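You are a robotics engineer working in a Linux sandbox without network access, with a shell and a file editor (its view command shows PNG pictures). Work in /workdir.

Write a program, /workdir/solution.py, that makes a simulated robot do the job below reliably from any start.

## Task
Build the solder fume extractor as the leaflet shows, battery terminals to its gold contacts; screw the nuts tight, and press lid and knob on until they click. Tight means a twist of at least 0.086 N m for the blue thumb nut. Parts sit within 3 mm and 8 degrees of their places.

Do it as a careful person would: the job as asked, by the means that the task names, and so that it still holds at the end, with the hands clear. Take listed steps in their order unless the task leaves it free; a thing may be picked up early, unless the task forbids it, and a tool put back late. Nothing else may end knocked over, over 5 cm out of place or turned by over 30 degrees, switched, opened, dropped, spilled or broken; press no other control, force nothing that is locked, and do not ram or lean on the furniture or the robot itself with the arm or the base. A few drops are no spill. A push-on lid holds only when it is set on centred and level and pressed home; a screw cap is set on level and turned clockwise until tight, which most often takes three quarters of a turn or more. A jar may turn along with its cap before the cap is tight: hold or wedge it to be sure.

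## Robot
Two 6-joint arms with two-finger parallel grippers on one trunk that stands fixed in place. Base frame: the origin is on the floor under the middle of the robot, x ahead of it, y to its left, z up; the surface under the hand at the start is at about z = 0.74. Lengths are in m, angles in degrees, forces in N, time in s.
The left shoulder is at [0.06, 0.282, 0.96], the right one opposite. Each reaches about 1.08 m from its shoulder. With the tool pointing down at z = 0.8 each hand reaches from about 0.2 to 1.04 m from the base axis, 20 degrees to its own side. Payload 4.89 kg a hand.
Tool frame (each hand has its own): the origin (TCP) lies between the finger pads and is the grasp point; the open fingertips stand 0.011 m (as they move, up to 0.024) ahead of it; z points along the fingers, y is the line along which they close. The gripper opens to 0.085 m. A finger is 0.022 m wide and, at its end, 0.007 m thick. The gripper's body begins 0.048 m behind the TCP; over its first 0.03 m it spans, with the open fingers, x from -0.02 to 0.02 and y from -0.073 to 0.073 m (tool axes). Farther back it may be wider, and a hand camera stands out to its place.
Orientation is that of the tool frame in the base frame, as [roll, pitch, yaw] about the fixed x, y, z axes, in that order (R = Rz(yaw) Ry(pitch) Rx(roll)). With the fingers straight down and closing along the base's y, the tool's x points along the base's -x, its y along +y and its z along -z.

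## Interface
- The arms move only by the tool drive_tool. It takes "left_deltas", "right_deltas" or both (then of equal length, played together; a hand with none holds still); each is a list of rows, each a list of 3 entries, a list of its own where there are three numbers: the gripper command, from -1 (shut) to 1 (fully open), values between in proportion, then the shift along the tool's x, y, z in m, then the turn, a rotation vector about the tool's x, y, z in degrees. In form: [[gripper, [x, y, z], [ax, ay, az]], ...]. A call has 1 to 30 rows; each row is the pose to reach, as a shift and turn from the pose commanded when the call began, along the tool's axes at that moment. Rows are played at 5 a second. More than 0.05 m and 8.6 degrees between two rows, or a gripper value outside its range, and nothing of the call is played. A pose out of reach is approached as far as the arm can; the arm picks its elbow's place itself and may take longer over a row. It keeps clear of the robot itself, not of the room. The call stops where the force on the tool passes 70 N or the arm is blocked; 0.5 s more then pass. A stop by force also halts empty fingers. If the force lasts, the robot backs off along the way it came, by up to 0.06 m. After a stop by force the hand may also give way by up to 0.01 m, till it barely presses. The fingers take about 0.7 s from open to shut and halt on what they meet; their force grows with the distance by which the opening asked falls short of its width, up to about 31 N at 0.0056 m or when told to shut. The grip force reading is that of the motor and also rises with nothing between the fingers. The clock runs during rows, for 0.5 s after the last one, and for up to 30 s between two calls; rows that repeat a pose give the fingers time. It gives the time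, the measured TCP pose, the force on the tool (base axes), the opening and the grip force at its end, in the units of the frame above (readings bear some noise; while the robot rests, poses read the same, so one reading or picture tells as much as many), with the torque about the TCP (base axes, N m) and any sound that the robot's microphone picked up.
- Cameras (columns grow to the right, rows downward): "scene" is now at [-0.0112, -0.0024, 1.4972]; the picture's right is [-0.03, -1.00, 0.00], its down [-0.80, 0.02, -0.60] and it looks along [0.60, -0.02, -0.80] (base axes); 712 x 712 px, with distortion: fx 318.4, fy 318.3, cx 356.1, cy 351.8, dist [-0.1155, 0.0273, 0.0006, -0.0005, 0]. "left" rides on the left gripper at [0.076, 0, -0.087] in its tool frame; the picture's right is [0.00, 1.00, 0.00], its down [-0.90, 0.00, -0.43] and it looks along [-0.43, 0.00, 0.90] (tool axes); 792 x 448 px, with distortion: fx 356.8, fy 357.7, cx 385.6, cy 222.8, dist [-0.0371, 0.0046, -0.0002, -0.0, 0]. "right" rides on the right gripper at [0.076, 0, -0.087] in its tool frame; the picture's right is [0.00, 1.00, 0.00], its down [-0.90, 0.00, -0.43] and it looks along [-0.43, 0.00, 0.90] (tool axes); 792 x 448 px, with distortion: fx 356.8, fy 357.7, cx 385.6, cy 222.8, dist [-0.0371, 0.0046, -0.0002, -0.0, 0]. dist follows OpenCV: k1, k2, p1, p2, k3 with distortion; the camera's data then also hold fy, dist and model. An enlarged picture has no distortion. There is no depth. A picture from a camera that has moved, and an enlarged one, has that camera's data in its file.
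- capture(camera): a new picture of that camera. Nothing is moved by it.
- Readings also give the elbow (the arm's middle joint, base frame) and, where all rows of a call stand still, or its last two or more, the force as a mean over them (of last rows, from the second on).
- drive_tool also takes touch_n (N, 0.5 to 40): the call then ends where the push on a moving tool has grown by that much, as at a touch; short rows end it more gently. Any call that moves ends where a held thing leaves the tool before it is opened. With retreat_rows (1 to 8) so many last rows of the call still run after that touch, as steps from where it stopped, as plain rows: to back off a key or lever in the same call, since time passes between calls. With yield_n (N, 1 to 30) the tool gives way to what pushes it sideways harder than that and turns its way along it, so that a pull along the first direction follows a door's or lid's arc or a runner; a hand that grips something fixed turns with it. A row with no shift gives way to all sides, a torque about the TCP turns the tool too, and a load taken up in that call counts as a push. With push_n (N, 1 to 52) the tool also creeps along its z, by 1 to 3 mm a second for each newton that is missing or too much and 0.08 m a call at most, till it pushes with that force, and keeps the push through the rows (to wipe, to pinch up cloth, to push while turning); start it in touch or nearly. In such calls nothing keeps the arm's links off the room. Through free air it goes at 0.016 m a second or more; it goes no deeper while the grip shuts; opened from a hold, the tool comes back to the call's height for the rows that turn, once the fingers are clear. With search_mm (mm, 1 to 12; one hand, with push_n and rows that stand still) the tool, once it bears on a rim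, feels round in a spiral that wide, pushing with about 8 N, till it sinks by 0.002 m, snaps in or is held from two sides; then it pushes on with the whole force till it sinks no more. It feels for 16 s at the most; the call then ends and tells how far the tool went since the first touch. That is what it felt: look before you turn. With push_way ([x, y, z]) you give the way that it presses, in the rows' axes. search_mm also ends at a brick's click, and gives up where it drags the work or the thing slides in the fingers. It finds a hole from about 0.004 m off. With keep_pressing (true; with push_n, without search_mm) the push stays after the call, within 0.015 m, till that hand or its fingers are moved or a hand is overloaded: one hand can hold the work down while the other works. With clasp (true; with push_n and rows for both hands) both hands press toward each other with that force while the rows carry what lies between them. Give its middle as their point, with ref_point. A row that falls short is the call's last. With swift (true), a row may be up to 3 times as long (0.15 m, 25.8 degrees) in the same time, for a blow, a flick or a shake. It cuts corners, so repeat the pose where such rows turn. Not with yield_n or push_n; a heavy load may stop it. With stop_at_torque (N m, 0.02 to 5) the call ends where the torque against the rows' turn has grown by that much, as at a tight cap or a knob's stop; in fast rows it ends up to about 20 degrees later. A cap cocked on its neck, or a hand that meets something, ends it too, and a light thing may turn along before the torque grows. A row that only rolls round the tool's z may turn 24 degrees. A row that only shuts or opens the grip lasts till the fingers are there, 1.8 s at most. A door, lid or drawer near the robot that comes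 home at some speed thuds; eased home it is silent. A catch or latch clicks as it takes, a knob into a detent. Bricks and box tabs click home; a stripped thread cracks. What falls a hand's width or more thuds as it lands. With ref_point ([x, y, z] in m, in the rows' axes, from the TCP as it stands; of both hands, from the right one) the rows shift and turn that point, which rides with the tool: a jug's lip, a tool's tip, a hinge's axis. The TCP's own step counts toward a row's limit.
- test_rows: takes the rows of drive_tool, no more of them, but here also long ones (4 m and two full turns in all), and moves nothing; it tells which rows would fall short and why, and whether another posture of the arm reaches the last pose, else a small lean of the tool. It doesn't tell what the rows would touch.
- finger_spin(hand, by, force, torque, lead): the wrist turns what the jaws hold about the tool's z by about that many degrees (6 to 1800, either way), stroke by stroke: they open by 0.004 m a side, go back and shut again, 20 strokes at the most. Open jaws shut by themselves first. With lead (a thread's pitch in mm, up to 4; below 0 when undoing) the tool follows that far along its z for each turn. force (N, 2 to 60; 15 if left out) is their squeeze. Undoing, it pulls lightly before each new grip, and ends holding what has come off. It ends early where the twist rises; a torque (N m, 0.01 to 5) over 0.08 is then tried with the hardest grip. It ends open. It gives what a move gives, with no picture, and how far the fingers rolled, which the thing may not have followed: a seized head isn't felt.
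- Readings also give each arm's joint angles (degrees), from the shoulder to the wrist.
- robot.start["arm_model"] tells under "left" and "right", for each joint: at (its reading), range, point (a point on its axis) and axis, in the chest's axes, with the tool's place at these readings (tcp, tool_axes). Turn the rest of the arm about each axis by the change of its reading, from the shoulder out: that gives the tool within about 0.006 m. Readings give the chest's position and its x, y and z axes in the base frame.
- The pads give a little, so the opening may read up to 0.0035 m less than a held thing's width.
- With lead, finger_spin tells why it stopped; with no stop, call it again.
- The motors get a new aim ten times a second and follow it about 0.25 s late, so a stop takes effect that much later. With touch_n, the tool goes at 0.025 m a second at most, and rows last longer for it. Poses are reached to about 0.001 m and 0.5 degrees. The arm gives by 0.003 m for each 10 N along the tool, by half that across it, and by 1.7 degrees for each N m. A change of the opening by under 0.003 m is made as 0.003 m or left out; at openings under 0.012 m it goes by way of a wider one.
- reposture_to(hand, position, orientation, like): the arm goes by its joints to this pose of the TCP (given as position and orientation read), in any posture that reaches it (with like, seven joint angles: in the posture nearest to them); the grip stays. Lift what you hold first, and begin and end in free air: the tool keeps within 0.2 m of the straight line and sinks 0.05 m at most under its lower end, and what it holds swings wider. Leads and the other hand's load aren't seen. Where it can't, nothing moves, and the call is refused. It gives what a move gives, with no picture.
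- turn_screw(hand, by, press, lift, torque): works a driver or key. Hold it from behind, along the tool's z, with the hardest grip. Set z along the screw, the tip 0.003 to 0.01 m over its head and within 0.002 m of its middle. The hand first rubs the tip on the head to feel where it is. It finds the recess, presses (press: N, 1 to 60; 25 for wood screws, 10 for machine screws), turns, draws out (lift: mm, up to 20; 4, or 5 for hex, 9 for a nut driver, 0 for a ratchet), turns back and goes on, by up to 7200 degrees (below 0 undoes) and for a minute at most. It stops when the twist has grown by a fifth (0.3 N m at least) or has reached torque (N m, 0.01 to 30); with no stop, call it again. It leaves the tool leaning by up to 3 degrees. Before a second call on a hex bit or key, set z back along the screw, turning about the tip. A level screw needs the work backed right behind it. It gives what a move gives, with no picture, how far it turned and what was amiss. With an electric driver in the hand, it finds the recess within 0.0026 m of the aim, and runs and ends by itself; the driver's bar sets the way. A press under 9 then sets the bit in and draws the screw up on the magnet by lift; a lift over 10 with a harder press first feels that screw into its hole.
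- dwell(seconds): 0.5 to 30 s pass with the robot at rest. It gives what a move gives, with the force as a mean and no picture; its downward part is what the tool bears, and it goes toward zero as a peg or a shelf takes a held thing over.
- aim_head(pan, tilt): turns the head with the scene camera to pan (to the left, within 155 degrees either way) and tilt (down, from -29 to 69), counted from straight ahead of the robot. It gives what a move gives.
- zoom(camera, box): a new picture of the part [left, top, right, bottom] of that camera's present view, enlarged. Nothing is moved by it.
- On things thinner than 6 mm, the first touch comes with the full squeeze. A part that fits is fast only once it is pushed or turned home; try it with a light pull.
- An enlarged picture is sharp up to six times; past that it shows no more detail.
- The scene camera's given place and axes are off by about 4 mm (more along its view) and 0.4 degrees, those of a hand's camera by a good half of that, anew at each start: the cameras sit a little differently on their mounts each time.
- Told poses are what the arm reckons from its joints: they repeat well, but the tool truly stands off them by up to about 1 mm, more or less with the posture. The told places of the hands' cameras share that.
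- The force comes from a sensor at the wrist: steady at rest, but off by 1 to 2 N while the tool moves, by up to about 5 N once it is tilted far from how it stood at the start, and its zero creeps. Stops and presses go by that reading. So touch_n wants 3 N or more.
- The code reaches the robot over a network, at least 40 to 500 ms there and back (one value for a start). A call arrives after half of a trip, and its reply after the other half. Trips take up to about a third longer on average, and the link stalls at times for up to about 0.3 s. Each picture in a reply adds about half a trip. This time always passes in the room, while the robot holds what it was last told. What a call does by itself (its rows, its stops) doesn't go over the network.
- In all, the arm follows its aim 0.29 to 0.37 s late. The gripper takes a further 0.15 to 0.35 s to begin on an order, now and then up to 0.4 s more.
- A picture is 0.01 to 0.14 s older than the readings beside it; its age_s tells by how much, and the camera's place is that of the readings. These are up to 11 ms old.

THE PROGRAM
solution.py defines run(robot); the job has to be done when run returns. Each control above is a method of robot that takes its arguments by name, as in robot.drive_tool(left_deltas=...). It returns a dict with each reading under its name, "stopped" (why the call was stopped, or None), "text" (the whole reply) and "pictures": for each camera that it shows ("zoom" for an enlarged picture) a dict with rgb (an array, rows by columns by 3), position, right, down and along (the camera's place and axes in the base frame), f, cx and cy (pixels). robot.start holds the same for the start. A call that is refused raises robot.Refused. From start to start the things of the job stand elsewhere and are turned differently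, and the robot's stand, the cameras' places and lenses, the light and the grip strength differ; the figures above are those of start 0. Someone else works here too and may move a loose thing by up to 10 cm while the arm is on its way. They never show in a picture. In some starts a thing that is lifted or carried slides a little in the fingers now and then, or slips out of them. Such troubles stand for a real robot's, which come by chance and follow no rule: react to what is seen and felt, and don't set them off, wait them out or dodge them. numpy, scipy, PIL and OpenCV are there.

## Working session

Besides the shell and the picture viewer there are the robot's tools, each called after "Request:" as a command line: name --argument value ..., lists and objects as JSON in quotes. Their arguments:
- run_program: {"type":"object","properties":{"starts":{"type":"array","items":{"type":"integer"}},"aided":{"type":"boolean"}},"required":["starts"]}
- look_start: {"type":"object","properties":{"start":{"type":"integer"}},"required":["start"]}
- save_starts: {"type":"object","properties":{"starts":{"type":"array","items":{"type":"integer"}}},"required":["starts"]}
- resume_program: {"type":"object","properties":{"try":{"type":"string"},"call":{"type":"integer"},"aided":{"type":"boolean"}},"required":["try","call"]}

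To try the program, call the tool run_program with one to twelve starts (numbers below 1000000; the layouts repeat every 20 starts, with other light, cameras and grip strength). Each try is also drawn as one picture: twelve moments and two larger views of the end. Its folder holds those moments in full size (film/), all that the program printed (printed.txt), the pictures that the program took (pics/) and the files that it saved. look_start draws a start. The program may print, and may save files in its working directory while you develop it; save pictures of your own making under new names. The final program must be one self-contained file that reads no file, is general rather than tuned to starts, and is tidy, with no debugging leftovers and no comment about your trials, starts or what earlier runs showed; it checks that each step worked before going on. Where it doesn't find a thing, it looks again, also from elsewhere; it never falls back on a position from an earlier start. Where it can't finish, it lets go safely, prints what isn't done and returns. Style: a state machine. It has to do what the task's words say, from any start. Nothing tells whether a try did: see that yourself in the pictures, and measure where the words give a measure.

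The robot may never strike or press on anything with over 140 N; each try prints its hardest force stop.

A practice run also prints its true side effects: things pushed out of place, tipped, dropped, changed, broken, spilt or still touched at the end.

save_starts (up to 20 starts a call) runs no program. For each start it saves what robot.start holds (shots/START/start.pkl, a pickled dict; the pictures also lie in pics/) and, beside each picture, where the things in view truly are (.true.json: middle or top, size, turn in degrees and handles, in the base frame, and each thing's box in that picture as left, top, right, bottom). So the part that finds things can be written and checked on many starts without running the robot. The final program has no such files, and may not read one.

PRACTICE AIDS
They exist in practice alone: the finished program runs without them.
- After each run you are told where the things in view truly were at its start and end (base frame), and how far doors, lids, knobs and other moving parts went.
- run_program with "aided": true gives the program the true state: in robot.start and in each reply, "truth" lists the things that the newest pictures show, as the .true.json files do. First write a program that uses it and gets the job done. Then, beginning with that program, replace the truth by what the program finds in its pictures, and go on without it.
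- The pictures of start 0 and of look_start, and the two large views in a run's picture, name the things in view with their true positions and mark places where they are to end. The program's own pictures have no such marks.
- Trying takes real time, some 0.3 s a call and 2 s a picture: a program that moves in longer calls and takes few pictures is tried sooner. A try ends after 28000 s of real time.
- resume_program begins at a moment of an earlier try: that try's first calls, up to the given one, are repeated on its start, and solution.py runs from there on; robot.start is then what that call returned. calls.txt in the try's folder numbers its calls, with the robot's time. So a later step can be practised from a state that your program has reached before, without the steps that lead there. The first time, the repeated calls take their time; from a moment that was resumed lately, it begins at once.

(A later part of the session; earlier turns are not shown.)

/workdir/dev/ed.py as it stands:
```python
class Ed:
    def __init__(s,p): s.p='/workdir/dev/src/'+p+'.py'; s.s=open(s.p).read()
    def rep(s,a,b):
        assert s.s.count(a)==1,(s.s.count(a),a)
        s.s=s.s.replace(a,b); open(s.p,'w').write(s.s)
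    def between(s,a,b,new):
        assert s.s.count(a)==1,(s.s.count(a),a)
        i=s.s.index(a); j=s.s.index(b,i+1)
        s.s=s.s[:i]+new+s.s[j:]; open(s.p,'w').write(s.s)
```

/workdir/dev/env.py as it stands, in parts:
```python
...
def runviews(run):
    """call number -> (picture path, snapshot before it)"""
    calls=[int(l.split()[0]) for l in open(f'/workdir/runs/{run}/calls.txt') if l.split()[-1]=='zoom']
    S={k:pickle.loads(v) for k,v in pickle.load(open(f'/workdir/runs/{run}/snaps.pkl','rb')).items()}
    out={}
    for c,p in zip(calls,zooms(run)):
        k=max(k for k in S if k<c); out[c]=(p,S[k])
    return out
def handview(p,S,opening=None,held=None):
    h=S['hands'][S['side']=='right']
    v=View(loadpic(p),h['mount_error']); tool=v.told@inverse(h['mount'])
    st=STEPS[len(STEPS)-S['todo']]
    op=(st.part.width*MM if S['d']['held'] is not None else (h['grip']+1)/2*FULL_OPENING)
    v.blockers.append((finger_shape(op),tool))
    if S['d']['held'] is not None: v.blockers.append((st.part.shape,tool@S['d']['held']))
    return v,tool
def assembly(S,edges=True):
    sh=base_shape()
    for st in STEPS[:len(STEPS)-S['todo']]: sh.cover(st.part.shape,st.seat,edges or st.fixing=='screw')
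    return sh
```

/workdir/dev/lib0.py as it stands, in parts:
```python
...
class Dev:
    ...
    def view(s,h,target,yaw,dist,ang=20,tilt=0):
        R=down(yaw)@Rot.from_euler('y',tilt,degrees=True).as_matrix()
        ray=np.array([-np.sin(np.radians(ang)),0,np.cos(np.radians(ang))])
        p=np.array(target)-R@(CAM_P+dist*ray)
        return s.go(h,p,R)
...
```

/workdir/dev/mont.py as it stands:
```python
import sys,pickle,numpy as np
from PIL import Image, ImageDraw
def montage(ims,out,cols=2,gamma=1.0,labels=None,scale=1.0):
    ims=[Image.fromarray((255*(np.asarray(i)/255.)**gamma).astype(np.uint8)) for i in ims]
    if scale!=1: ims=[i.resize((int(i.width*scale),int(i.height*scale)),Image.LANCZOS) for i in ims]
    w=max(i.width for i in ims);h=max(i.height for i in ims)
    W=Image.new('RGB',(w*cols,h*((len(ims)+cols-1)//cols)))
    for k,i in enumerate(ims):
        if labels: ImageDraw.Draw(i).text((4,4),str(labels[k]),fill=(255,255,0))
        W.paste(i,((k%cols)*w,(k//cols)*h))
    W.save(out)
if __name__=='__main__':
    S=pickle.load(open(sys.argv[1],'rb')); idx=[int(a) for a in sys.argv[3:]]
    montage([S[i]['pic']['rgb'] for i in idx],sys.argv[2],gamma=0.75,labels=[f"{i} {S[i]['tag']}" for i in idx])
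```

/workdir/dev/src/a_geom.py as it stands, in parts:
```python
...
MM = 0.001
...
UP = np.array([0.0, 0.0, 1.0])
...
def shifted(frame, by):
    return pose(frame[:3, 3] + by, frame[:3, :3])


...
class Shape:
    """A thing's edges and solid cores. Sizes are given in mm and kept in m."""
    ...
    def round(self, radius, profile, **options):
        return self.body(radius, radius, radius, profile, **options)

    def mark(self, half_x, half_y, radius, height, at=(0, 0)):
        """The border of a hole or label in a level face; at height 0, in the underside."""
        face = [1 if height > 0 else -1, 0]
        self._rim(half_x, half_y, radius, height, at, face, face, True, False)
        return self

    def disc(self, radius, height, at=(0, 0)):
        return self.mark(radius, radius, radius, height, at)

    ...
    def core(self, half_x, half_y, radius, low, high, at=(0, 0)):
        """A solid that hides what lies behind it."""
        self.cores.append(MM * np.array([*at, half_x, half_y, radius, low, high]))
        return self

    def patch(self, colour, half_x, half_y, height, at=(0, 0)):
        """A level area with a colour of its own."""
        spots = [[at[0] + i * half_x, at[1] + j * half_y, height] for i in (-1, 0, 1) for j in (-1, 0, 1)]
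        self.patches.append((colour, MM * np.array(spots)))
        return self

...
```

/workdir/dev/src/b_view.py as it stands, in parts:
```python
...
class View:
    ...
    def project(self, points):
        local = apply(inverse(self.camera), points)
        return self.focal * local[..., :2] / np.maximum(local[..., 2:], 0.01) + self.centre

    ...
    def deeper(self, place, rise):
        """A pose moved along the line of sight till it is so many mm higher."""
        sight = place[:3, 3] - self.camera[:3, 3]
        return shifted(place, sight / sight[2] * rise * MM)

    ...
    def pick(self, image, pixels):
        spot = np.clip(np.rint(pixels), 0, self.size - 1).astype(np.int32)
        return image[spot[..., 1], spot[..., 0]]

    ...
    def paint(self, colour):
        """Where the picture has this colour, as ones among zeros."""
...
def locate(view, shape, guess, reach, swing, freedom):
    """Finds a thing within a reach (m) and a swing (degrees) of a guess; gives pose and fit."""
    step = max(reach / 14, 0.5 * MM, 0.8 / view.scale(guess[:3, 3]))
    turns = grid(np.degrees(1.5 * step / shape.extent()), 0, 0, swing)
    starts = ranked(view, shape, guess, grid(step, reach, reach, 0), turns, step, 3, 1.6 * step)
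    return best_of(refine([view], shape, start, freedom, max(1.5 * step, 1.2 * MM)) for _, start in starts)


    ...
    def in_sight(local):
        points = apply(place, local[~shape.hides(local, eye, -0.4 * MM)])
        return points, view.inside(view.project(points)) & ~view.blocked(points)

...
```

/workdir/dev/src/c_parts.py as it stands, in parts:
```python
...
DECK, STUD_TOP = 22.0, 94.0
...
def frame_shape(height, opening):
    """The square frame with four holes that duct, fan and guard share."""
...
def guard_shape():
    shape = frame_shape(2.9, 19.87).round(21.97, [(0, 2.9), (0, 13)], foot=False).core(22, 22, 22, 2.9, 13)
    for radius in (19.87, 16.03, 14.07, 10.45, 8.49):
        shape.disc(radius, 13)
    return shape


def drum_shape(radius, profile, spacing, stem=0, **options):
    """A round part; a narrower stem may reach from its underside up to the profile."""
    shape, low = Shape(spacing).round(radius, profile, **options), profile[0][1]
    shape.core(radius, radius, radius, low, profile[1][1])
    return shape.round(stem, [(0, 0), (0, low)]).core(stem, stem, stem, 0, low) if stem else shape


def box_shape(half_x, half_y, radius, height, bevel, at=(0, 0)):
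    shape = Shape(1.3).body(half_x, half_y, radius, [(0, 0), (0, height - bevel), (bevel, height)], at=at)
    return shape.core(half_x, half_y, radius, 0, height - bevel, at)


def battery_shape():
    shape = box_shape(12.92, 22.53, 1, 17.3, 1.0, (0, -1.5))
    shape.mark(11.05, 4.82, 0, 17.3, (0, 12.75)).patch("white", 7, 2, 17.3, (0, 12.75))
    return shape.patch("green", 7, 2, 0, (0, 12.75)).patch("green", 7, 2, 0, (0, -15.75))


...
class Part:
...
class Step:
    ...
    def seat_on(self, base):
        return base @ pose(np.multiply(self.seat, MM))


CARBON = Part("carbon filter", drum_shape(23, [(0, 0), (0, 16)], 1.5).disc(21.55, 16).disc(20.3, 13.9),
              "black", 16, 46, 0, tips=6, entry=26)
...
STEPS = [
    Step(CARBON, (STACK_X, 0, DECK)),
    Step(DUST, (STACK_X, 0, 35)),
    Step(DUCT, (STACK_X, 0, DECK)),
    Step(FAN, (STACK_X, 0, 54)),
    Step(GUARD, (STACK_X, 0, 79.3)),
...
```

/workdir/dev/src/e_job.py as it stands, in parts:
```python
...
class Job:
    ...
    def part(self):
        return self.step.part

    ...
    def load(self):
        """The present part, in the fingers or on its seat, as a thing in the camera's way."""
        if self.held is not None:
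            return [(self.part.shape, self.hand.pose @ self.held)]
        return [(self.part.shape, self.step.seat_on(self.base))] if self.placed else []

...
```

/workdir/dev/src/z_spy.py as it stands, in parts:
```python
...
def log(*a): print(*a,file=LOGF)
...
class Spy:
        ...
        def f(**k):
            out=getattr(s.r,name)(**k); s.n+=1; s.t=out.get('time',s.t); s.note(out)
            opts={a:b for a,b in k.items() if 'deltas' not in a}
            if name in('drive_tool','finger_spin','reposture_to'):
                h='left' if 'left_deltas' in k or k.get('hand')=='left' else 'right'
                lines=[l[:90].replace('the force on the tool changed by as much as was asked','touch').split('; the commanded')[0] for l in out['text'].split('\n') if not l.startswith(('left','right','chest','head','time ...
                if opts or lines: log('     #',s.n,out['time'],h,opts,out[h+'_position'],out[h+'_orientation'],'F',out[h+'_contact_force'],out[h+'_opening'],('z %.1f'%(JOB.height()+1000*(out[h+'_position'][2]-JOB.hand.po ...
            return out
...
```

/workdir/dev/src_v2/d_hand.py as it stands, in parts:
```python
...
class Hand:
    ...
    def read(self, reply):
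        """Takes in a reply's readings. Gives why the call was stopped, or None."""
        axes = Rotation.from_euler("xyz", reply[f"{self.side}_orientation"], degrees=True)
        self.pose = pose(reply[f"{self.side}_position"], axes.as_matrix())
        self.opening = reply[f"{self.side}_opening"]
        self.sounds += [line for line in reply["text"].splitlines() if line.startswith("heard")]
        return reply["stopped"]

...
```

```bash
cd /workdir/dev; python3 - <<'E'
from ed import Ed
e=Ed('a_geom')
e.rep('''            if inset == next_inset and high - low > 2.5:
                self.posts.append(MM * np.array(
                    [*at, half_x - inset, half_y - inset, max(radius - inset, 0), low, high]))
''','''            if high - low > 2.5:
                inset = (inset + next_inset) / 2
                self.posts.append(MM * np.array(
                    [*at, half_x - inset, half_y - inset, max(radius - inset, 0), low, high]))
''')
e=Ed('c_parts')
e.rep('.disc(11, 0)','.disc(12.4, 0)')
e.between('def drum_shape','def box_shape','''def drum_shape(radius, profile, spacing, **options):
    shape = Shape(spacing).round(radius, profile, **options)
    radius -= profile[1][0] / 2
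    return shape.core(radius, radius, radius, profile[0][1], profile[1][1])


def carbon_shape():
    return drum_shape(23, [(0, 0), (0, 16)], 1.5).disc(21.55, 16).disc(20.3, 13.9)


def dust_shape():
    return drum_shape(23.05, [(0, 2.9), (0, 14.1), (0.9, 15)], 1.5).round(20.2, [(0, 0), (0, 2.9)])


def nut_shape():
    shape = drum_shape(8.85, [(0, 8.3), (0, 19.2), (1.0, 20.4)], 0.8, bevels=True).disc(2.31, 20.4)
    return shape.round(4.5, [(0, 0), (0, 8.3)]).disc(2.2, 0).patch("yellow", 2.6, 2.6, 1.5)


def knob_shape():
    return drum_shape(10, [(0, 0), (0.52, 15.4), (1.57, 17.3)], 0.8).disc(8.43, 17.3).disc(4.05, 0)


''')
e.between('CARBON = Part','STEPS = [','''CARBON = Part("carbon filter", carbon_shape(), "black", 16, 46, 0, tips=6, entry=26)
DUST = Part("dust filter", dust_shape(), "white", 15, 46, 0, tips=5, entry=38)
DUCT = Part("fan duct", duct_shape(), "orange", 32, 60, 90, tips=14, entry=STUD_TOP)
FAN = Part("fan", fan_shape(), "black", 25, 60, 90, tips=9, entry=STUD_TOP)
GUARD = Part("finger guard", guard_shape(), "orange", 13, 44, 90, tips=4.5, entry=STUD_TOP)
NUT = Part("thumb nut", nut_shape(), "blue", 20.4, 17.7, 0, tips=12, entry=STUD_TOP)
BATTERY = Part("battery", battery_shape(), "green", 17.3, 48, 360, tips=9.5, entry=30, lanes=360)
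LID = Part("battery lid", lid_shape(), "orange", 21, 58.6, 180, tips=9.5, entry=30, lanes=180)
KNOB = Part("speed knob", knob_shape(), "grey", 17.3, 19.2, 0, tips=6, entry=35.8, lanes=180)
''')
e.rep('''def fan_shape():''','''def duct_shape():
    return frame_shape(32, 25.57).disc(25.57, 32)


def fan_shape():''')
e.rep('''def leaflet_shape():''','''def lid_shape():
    return box_shape(18.19, 29.36, 0, 21, 0.25).mark(16.2, 27.4, 0, 0)


def leaflet_shape():''')
e=Ed('b_view')
e.rep('''        points, seen = in_sight(local)
        return view.pick(view.paint(paint), view.project(points[seen])).mean() if seen.any() else None
''','''        points, seen = in_sight(local)
        return view.pick(view.paint(paint), view.project(points[seen])).mean() if seen.sum() > 4 else None
''')
E
cat > t_m1.py <<'E'
# measure / see_held / see_placed on stored views: all fits, with their error against the known geometry
exec(open('env.py').read())
import re
from multiprocessing import Pool
def job(run):
    R=runviews(run); out=[]; seen=set()
    for l in open(f'../runs/{run}/log.txt'):
        m=re.match(r'\s+locate (\d+) (measure|see_held|see_placed)',l)
        if not m or int(m.group(1)) in seen: continue
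        c=int(m.group(1)); seen.add(c); who=m.group(2); p,S=R[c]; d=S['d']; st=STEPS[12-S['todo']]; part=st.part
        if part not in (NUT,KNOB,DUST,CARBON) and c%3: continue
        if part is NUT and c%2: continue
        v,tool=handview(p,S)
        swing=3 if part.symmetry else 0
        if who=='measure':
            g=d['at']; z=0.744; v.blockers.append((assembly(S),d['base']))
            F=[locate(v,part.shape,v.deeper(g,r),4*MM,swing,(3,3,3,0,0,swing)) for r in (0,-4,4)]
        elif who=='see_held':
            if S['state']!='align' or d['misses']: continue
            v.blockers.pop(); g=tool@d['held']; z=g[2,3]+0.744-d['at'][2,3]
            F=[locate(v,part.shape,v.deeper(g,r),2*MM,swing,(2,2,2,.15,.15,swing)) for r in (0,-2.5,2.5)]
        else:
            if st.fixing!='lay' and not d['home']: continue
            g=st.seat_on(d['base']); z=g[2,3]; v.blockers.append((assembly(S),d['base'])); play=0.1 if part is NUT else 1
            F=[locate(v,part.shape,shifted(g,UP*r*MM),play*2*MM,swing,(play,play,4,1,1,swing)) for r in (0,4,9)]
        out.append((run,c,who,part.name,(g[2,3]-z)*1000,[((f[0][2,3]-z)*1000,f[1]) for f in F]))
    return out
runs=[f'012_start{k}' for k in range(40,52)]+['014_start60','014_start61']+[f'015_start{k}' for k in range(62,72)]
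with Pool(2) as P: res=sum(P.map(job,runs,1),[])
pickle.dump(res,open('v/m1.pkl','wb'))
E
time OMP_NUM_THREADS=1 python3 t_m1.py; cat > t_m2.py <<'E'
import pickle,numpy as np
res=pickle.load(open('v/m1.pkl','rb'))
for who in ('measure','see_held','see_placed'):
  for name in sorted(set(r[3] for r in res)):
    R=[r for r in res if r[2]==who and r[3]==name]
    if not R: continue
    line='%-10s %-13s n=%2d'%(who,name,len(R))
    for pen in (None,0,0.015):
        B=[r[5][0] if pen is None else max(r[5],key=lambda f:f[1]-pen*abs(f[0]-r[4])) for r in R]
        z=np.array([b[0] for b in B]); s=np.array([b[1] for b in B])
        line+=' | z %+.1f [%+.1f %+.1f] s %.2f/%.2f'%(np.median(z),z.min(),z.max(),np.median(s),s.min())
    print(line)
E
python3 t_m2.py
```

```text
measure    battery       n=11 | z -0.7 [-2.6 -0.4] s 1.00/0.20 | z -0.7 [-0.9 +0.4] s 1.00/0.20 | z -0.7 [-2.6 -0.5] s 1.00/0.20
measure    battery lid   n= 7 | z -0.3 [-0.5 +0.1] s 1.00/1.00 | z -0.3 [-0.5 +0.1] s 1.00/1.00 | z -0.3 [-0.5 +0.0] s 1.00/1.00
measure    carbon filter n=25 | z -0.5 [-5.8 -0.2] s 0.96/0.08 | z -0.5 [-4.8 +3.4] s 0.98/0.09 | z -0.5 [-1.8 -0.2] s 0.98/0.08
measure    dust filter   n=23 | z -0.1 [-1.0 +0.5] s 1.00/0.74 | z -0.1 [-0.4 +0.5] s 1.00/0.99 | z -0.1 [-0.4 +0.5] s 1.00/0.99
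measure    fan           n= 9 | z +0.2 [+0.1 +0.4] s 0.97/0.96 | z +0.2 [+0.1 +0.4] s 0.98/0.96 | z +0.2 [+0.1 +0.4] s 0.98/0.96
measure    fan duct      n=15 | z +0.1 [-0.4 +0.4] s 1.00/1.00 | z +0.1 [-0.4 +0.4] s 1.00/1.00 | z +0.1 [-0.4 +0.3] s 1.00/1.00
measure    finger guard  n= 6 | z +0.1 [-0.0 +0.2] s 0.98/0.97 | z +0.1 [-0.1 +0.2] s 0.98/0.98 | z +0.0 [-0.1 +0.2] s 0.98/0.98
measure    speed knob    n=22 | z -0.6 [-1.4 +1.5] s 0.93/0.85 | z -0.5 [-1.4 +2.4] s 0.93/0.85 | z -0.5 [-1.5 +2.4] s 0.93/0.85
measure    thumb nut     n=45 | z -0.4 [-0.9 +0.3] s 0.98/0.91 | z -0.4 [-0.9 +2.0] s 0.98/0.93 | z -0.3 [-0.9 +1.1] s 0.98/0.93
see_held   battery       n= 9 | z -0.4 [-1.7 +0.2] s 1.00/0.96 | z -0.4 [-1.7 +0.2] s 1.00/0.96 | z -0.6 [-1.7 -0.1] s 1.00/0.96
see_held   battery lid   n= 6 | z +0.1 [-0.4 +0.3] s 1.00/0.99 | z +0.1 [-0.6 +0.3] s 1.00/0.99 | z +0.1 [-0.6 +0.3] s 1.00/0.99
see_held   carbon filter n=17 | z -0.3 [-1.5 +1.6] s 0.98/0.75 | z -0.1 [-0.7 +1.7] s 0.98/0.94 | z -0.1 [-0.7 +1.7] s 0.98/0.94
see_held   dust filter   n=15 | z +0.4 [-0.1 +1.3] s 0.99/0.93 | z +0.4 [-0.1 +1.3] s 0.99/0.93 | z +0.4 [-0.1 +1.3] s 0.99/0.93
see_held   fan           n= 3 | z -0.1 [-0.2 +0.1] s 0.96/0.93 | z -0.1 [-0.2 +0.1] s 0.96/0.93 | z -0.1 [-0.1 +0.1] s 0.96/0.93
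see_held   fan duct      n=11 | z +0.0 [-0.2 +0.5] s 0.99/0.41 | z -0.1 [-4.7 +0.3] s 0.99/0.44 | z +0.0 [-4.7 +0.5] s 0.99/0.41
see_held   finger guard  n= 6 | z +0.2 [+0.1 +0.8] s 0.98/0.97 | z +0.2 [+0.1 +0.7] s 0.98/0.97 | z +0.2 [+0.1 +0.7] s 0.98/0.97
see_held   speed knob    n=11 | z -0.3 [-0.8 +0.3] s 1.00/0.98 | z -0.3 [-0.8 +0.3] s 1.00/0.98 | z -0.2 [-0.9 +0.4] s 1.00/0.98
see_held   thumb nut     n=21 | z -0.5 [-1.5 +0.4] s 0.97/0.95 | z -0.5 [-1.7 +0.7] s 0.98/0.95 | z -0.6 [-1.3 +0.7] s 0.98/0.95
see_placed battery       n= 2 | z +0.5 [+0.4 +0.7] s 1.00/0.99 | z +0.5 [+0.4 +0.7] s 1.00/0.99 | z +0.5 [+0.4 +0.7] s 1.00/0.99
see_placed battery lid   n= 5 | z +0.4 [-0.3 +0.7] s 1.00/1.00 | z +0.4 [-0.3 +0.7] s 1.00/1.00 | z +0.4 [-0.3 +0.7] s 1.00/1.00
see_placed carbon filter n=15 | z -0.3 [-0.7 +0.0] s 0.96/0.93 | z -0.3 [-0.7 +0.9] s 0.96/0.93 | z -0.3 [-0.7 +0.9] s 0.96/0.93
see_placed dust filter   n=15 | z -0.0 [-0.5 +0.3] s 1.00/1.00 | z -0.0 [-0.5 +0.3] s 1.00/1.00 | z +0.0 [-0.4 +0.3] s 1.00/1.00
see_placed fan           n= 5 | z -0.2 [-4.8 +0.7] s 0.98/0.95 | z -0.1 [-4.8 +0.7] s 0.98/0.95 | z -0.1 [-4.8 +0.7] s 0.98/0.95
see_placed fan duct      n= 5 | z +0.7 [+0.2 +1.4] s 1.00/1.00 | z +0.7 [+0.2 +1.4] s 1.00/1.00 | z +0.7 [+0.2 +1.4] s 1.00/1.00
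see_placed finger guard  n= 5 | z +0.1 [+0.1 +0.4] s 0.98/0.97 | z +0.2 [+0.1 +0.4] s 0.98/0.97 | z +0.2 [+0.1 +0.4] s 0.98/0.97
see_placed speed knob    n=11 | z -0.2 [-1.6 +1.2] s 0.98/0.94 | z -0.2 [-1.6 +1.2] s 0.98/0.94 | z -0.2 [-1.4 +1.2] s 0.98/0.94
see_placed thumb nut     n=22 | z -0.3 [-2.0 +1.6] s 0.91/0.23 | z -0.3 [-2.0 +1.9] s 0.91/0.23 | z -0.3 [-2.0 +1.9] s 0.91/0.23
real	1m1.414s
user	1m58.858s
sys	0m0.997s
```

```bash
cd /workdir/dev; ls; wc -l src/*; cat build.py; cat src/a_geom.py
```

```text
b4.txt
build.py
bx.py
drops.py
ed.py
env.py
g1.py
g2.py
g3.py
g4.py
g5.py
g6.py
lib0.py
m1.py
m2.py
measure.py
mont.py
mount0L.pkl
mount0left.pkl
mount0right.pkl
src
src_v0
src_v1
src_v2
sumlog.py
t_b1.py
t_b2.py
t_b3.py
t_b4.py
t_h1.py
t_m1.py
t_m2.py
t_u1.py
t_u2.py
tri.py
v
  258 src/a_geom.py
  300 src/b_view.py
  162 src/c_parts.py
  178 src/d_hand.py
  517 src/e_job.py
  109 src/e_proto.py
   68 src/x_drop.py
   31 src/x_gather.py
   37 src/x_ins.py
   98 src/z_spy.py
 1758 total
import sys,pickle
src=''.join(open(f'/workdir/dev/src/{f}.py').read() for f in ('a_geom','b_view','c_parts','d_hand','e_job'))
if 'final' not in sys.argv:
    spy=open('/workdir/dev/src/z_spy.py').read()
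    if len(sys.argv)>2:
        S=pickle.load(open(f'/workdir/runs/{sys.argv[1]}/snaps.pkl','rb'))
        spy=spy.replace('RESUME=None','RESUME=%r'%S[int(sys.argv[2])])
    src+=spy
    for extra in sys.argv[3:]: src+=open(extra).read()
open('/workdir/solution.py','w').write(src)
compile(src,'s','exec')
"""Builds the solder fume extractor, step by step as its leaflet shows.

Every part is known by a small model of its edges. The head camera finds the
parts, the hand cameras measure them before each grasp and again in the
fingers, and the wrist's force sensor tells when they are seated.
"""
from collections import Counter
from dataclasses import dataclass
from itertools import product

import cv2
import numpy as np
from scipy.ndimage import map_coordinates
from scipy.optimize import least_squares
from scipy.spatial.transform import Rotation
from scipy.stats import siegelslopes

MM = 0.001
TABLE = 0.74
UP = np.array([0.0, 0.0, 1.0])


# ------------------------------------------------------------------ poses

def pose(position=(0, 0, 0), axes=None):
    out = np.eye(4)
    out[:3, 3] = position
    if axes is not None:
        out[:3, :3] = axes
    return out


def turn(vector):
    """The axes after a turn by a rotation vector in degrees."""
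    return Rotation.from_rotvec(vector, degrees=True).as_matrix()


def turn_of(axes):
    return Rotation.from_matrix(axes).as_rotvec(degrees=True)


def level(position, yaw=0.0):
    return pose(position, turn([0, 0, yaw]))


def downward(position, yaw):
    """The tool pointing down; at yaw 0 its camera is on the robot's side."""
    return pose(position, turn([0, 0, yaw]) @ np.diag([-1.0, 1.0, -1.0]))


def shifted(frame, by):
    return pose(frame[:3, 3] + by, frame[:3, :3])


def turned(frame, vector, pivot):
    """A pose turned by a rotation vector in base axes, about a point given in its own frame."""
    axes = turn(vector) @ frame[:3, :3]
    return pose(apply(frame, pivot) - axes @ pivot, axes)


def apply(frame, points):
    return np.asarray(points, float) @ frame[:3, :3].T + frame[:3, 3]


def inverse(frame):
    return pose(-frame[:3, :3].T @ frame[:3, 3], frame[:3, :3].T)


def yaw_of(frame):
    """The heading of a level part or of a tool that points down."""
    return np.degrees(np.arctan2(-frame[0, 1], frame[1, 1]))


def tilt_of(frame):
    return np.degrees(np.arccos(min(1.0, abs(frame[2, 2]))))


def wrap(angle, period=360.0):
    return (angle + period / 2) % period - period / 2


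def gap(a, b):
    """The level distance between two poses."""
    return float(np.linalg.norm(a[:2, 3] - b[:2, 3]))


def unit(vectors):
    return vectors / (np.linalg.norm(vectors, axis=-1, keepdims=True) + 1e-12)


def around(place, half_x, half_y, low, high):
    """The corners of a box, given in mm in a thing's frame."""
    corners = [[x, y, z] for x in (-half_x, half_x) for y in (-half_y, half_y) for z in (low, high)]
    return apply(place, MM * np.array(corners))


# ----------------------------------------------------------------- shapes

def outline(half_x, half_y, radius, spacing):
    """Points round a rectangle with rounded corners, and their outward normals."""
    def shares(count):
        return (np.arange(count) + 0.5) / max(count, 1)

    points, normals = [], []
    for quarter in range(4):
        a, b = (half_x, half_y) if quarter % 2 == 0 else (half_y, half_x)
        side = a + 1j * (b - radius) * (2 * shares(int(2 * (b - radius) / spacing + 0.73)) - 1)
        bends = max(2, int(1.57 * radius / spacing + 0.73)) if radius > 0.7 else 0
        bend = np.exp(0.5j * np.pi * shares(bends))
        points += [1j ** quarter * side, 1j ** quarter * (a - radius + 1j * (b - radius) + radius * bend)]
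        normals += [1j ** quarter * np.ones(len(side)), 1j ** quarter * bend]
    return [np.column_stack([z.real, z.imag]) for z in map(np.concatenate, (points, normals))]


class Shape:
    """A thing's edges and solid cores. Sizes are given in mm and kept in m."""

    def __init__(self, spacing=2.0):
        self.spacing = spacing
        self.rims = np.zeros((0, 14))
        self.posts = []
        self.cores = []
        self.patches = []

    def body(self, half_x, half_y, radius, profile, at=(0, 0), foot=True, bevels=False):
        """A profile of (inset, height) pairs, from the foot up, swept round an outline."""
        steps = unit(np.diff(np.array(profile, float), axis=0))
        faces = np.vstack([[-1, 0], steps, [1, 0]])
        for k, (inset, height) in enumerate(profile):
            if k == 0 and not foot:
                continue
            before, after = faces[k], faces[k + 1]
            hollow = before[0] * after[1] - before[1] * after[0] > 0.01
            crease = bevels or before @ after < 0.5
            self._rim(half_x - inset, half_y - inset, max(radius - inset, 0), height, at,
                      before, after, crease, hollow)
        for (inset, low), (next_inset, high) in zip(profile, profile[1:]):
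            if high - low > 2.5:
                inset = (inset + next_inset) / 2
                self.posts.append(MM * np.array(
                    [*at, half_x - inset, half_y - inset, max(radius - inset, 0), low, high]))
        return self

    def round(self, radius, profile, **options):
        return self.body(radius, radius, radius, profile, **options)

    def mark(self, half_x, half_y, radius, height, at=(0, 0)):
        """The border of a hole or label in a level face; at height 0, in the underside."""
        face = [1 if height > 0 else -1, 0]
        self._rim(half_x, half_y, radius, height, at, face, face, True, False)
        return self

    def disc(self, radius, height, at=(0, 0)):
        return self.mark(radius, radius, radius, height, at)

    def line(self, start, end, height):
        """A straight border in a level face."""
        start, end = np.array(start, float), np.array(end, float)
        count = int(np.linalg.norm(end - start) / self.spacing + 0.73)
        rest = [height * MM, *unit(end - start), 0, *UP, *UP, True, False]
        rim = [[*(start + (end - start) * (k + 0.5) / count) * MM, *rest] for k in range(count)]
        self.rims = np.vstack([self.rims, rim])
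        return self

    def core(self, half_x, half_y, radius, low, high, at=(0, 0)):
        """A solid that hides what lies behind it."""
        self.cores.append(MM * np.array([*at, half_x, half_y, radius, low, high]))
        return self

    def patch(self, colour, half_x, half_y, height, at=(0, 0)):
        """A level area with a colour of its own."""
        spots = [[at[0] + i * half_x, at[1] + j * half_y, height] for i in (-1, 0, 1) for j in (-1, 0, 1)]
        self.patches.append((colour, MM * np.array(spots)))
        return self

    def cover(self, other, at, with_edges):
        """Takes in a thing that sits on this one."""
        x, y, z = np.multiply(at, MM)
        self.cores += [core + [x, y, 0, 0, 0, z, z] for core in other.cores]
        if with_edges:
            self.posts += [post + [x, y, 0, 0, 0, z, z] for post in other.posts]
            self.rims = np.vstack([self.rims, other.rims + [x, y, z, *[0] * 11]])

    def middle(self):
        x, y, *_, low, high = self.cores[0]
        return np.array([x, y, (low + high) / 2])

    def extent(self):
        """How far it reaches out from its own upright axis."""
        return np.linalg.norm(self.rims[:, :2], axis=1).max()

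    def skin(self):
        """Points all over the first core."""
        x, y, half_x, half_y, radius, low, high = self.cores[0] / MM
        spacing = (half_x + half_y) / 5
        rings = [(outline(half_x, half_y, radius, spacing)[0], low + share * (high - low))
                 for share in (0.25, 0.75)]
        rings += [(share * outline(half_x, half_y, radius, spacing / share)[0], height)
                  for share in (0.45, 0.85) for height in (low, high)]
        return MM * np.vstack([np.column_stack([ring + (x, y), np.full(len(ring), z)]) for ring, z in rings])

    def distance(self, points):
        """How far each point, in the shape's frame, lies outside the cores."""
        distances = []
        for x, y, half_x, half_y, radius, low, high in self.cores:
            over = np.abs(points[:, :2] - [x, y]) - [half_x - radius, half_y - radius]
            aside = np.linalg.norm(np.maximum(over, 0), axis=1) + np.minimum(over.max(1), 0) - radius
            distances.append(np.maximum(aside, np.maximum(low - points[:, 2], points[:, 2] - high)))
        return np.min(distances, axis=0)

    def _rim(self, half_x, half_y, radius, height, at, before, after, crease, hollow):
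        points, normals = outline(half_x, half_y, radius, self.spacing)
        ones = np.ones((len(points), 1))
        rim = [(points + at) * MM, height * MM * ones, normals[:, ::-1] * [-1, 1], 0 * ones,
               normals * before[1], before[0] * ones, normals * after[1], after[0] * ones,
               crease * ones, hollow * ones]
        self.rims = np.vstack([self.rims, np.hstack(rim)])

    def edges(self, eye):
        """Points and tangents of the edges that face an eye, all in the shape's frame."""
        sight = unit(eye - self.rims[:, :3])
        first = (self.rims[:, 6:9] * sight).sum(1) > 0.02
        second = (self.rims[:, 9:12] * sight).sum(1) > 0.02
        crease, hollow = self.rims[:, 12] > 0, self.rims[:, 13] > 0
        shown = (first & second & crease) | ((first != second) & ~hollow)
        points, tangents = [self.rims[shown, :3]], [self.rims[shown, 3:6]]
        for x, y, half_x, half_y, radius, low, high in self.posts:
            count = int((high - low) / (self.spacing * MM) + 0.73)
            heights = low + (high - low) * (np.arange(count) + 0.5) / count
            corners = np.array([[x + i * (half_x - radius), y + j * (half_y - radius)]
                                for i in (-1, 1) for j in (-1, 1)])
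            away = corners - eye[:2]
            distance = np.linalg.norm(away, axis=1)
            if distance.min() < radius + MM:
                continue
            ahead = np.arctan2(y - eye[1], x - eye[0])
            for side in (-1, 1):
                bearing = np.arctan2(away[:, 1], away[:, 0]) + side * np.arcsin(radius / distance)
                k = np.argmax(side * wrap(bearing - ahead, 2 * np.pi))
                spot = corners[k] + side * radius * np.array([-np.sin(bearing[k]), np.cos(bearing[k])])
                points.append(np.column_stack([np.tile(spot, (count, 1)), heights]))
                tangents.append(np.tile(UP, (count, 1)))
        return np.vstack(points), np.vstack(tangents)

    def hides(self, points, eye, margin):
        """Which of the points lie behind a core, grown by the margin, as seen from the eye."""
        hidden = np.zeros(len(points), bool)
        starts, rays = points.T, (eye - points).T + 1e-9
        for x, y, half_x, half_y, radius, low, high in self.cores:
            near = (np.array([[x - half_x], [y - half_y], [low]]) - margin - starts) / rays
            far = (np.array([[x + half_x], [y + half_y], [high]]) + margin - starts) / rays
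            enter, leave = np.minimum(near, far).max(0).clip(0, 1), np.maximum(near, far).min(0).clip(0, 1)
            met = np.flatnonzero(leave > enter)
            share = enter[met] + (leave - enter)[met] * np.linspace(0, 1, 9)[:, None]
            over_x = np.abs(starts[0, met] + share * rays[0, met] - x) - half_x + radius
            over_y = np.abs(starts[1, met] + share * rays[1, met] - y) - half_y + radius
            hidden[met] |= np.hypot(over_x.clip(0), over_y.clip(0)).min(0) <= max(radius + margin, 0)
        return hidden
```

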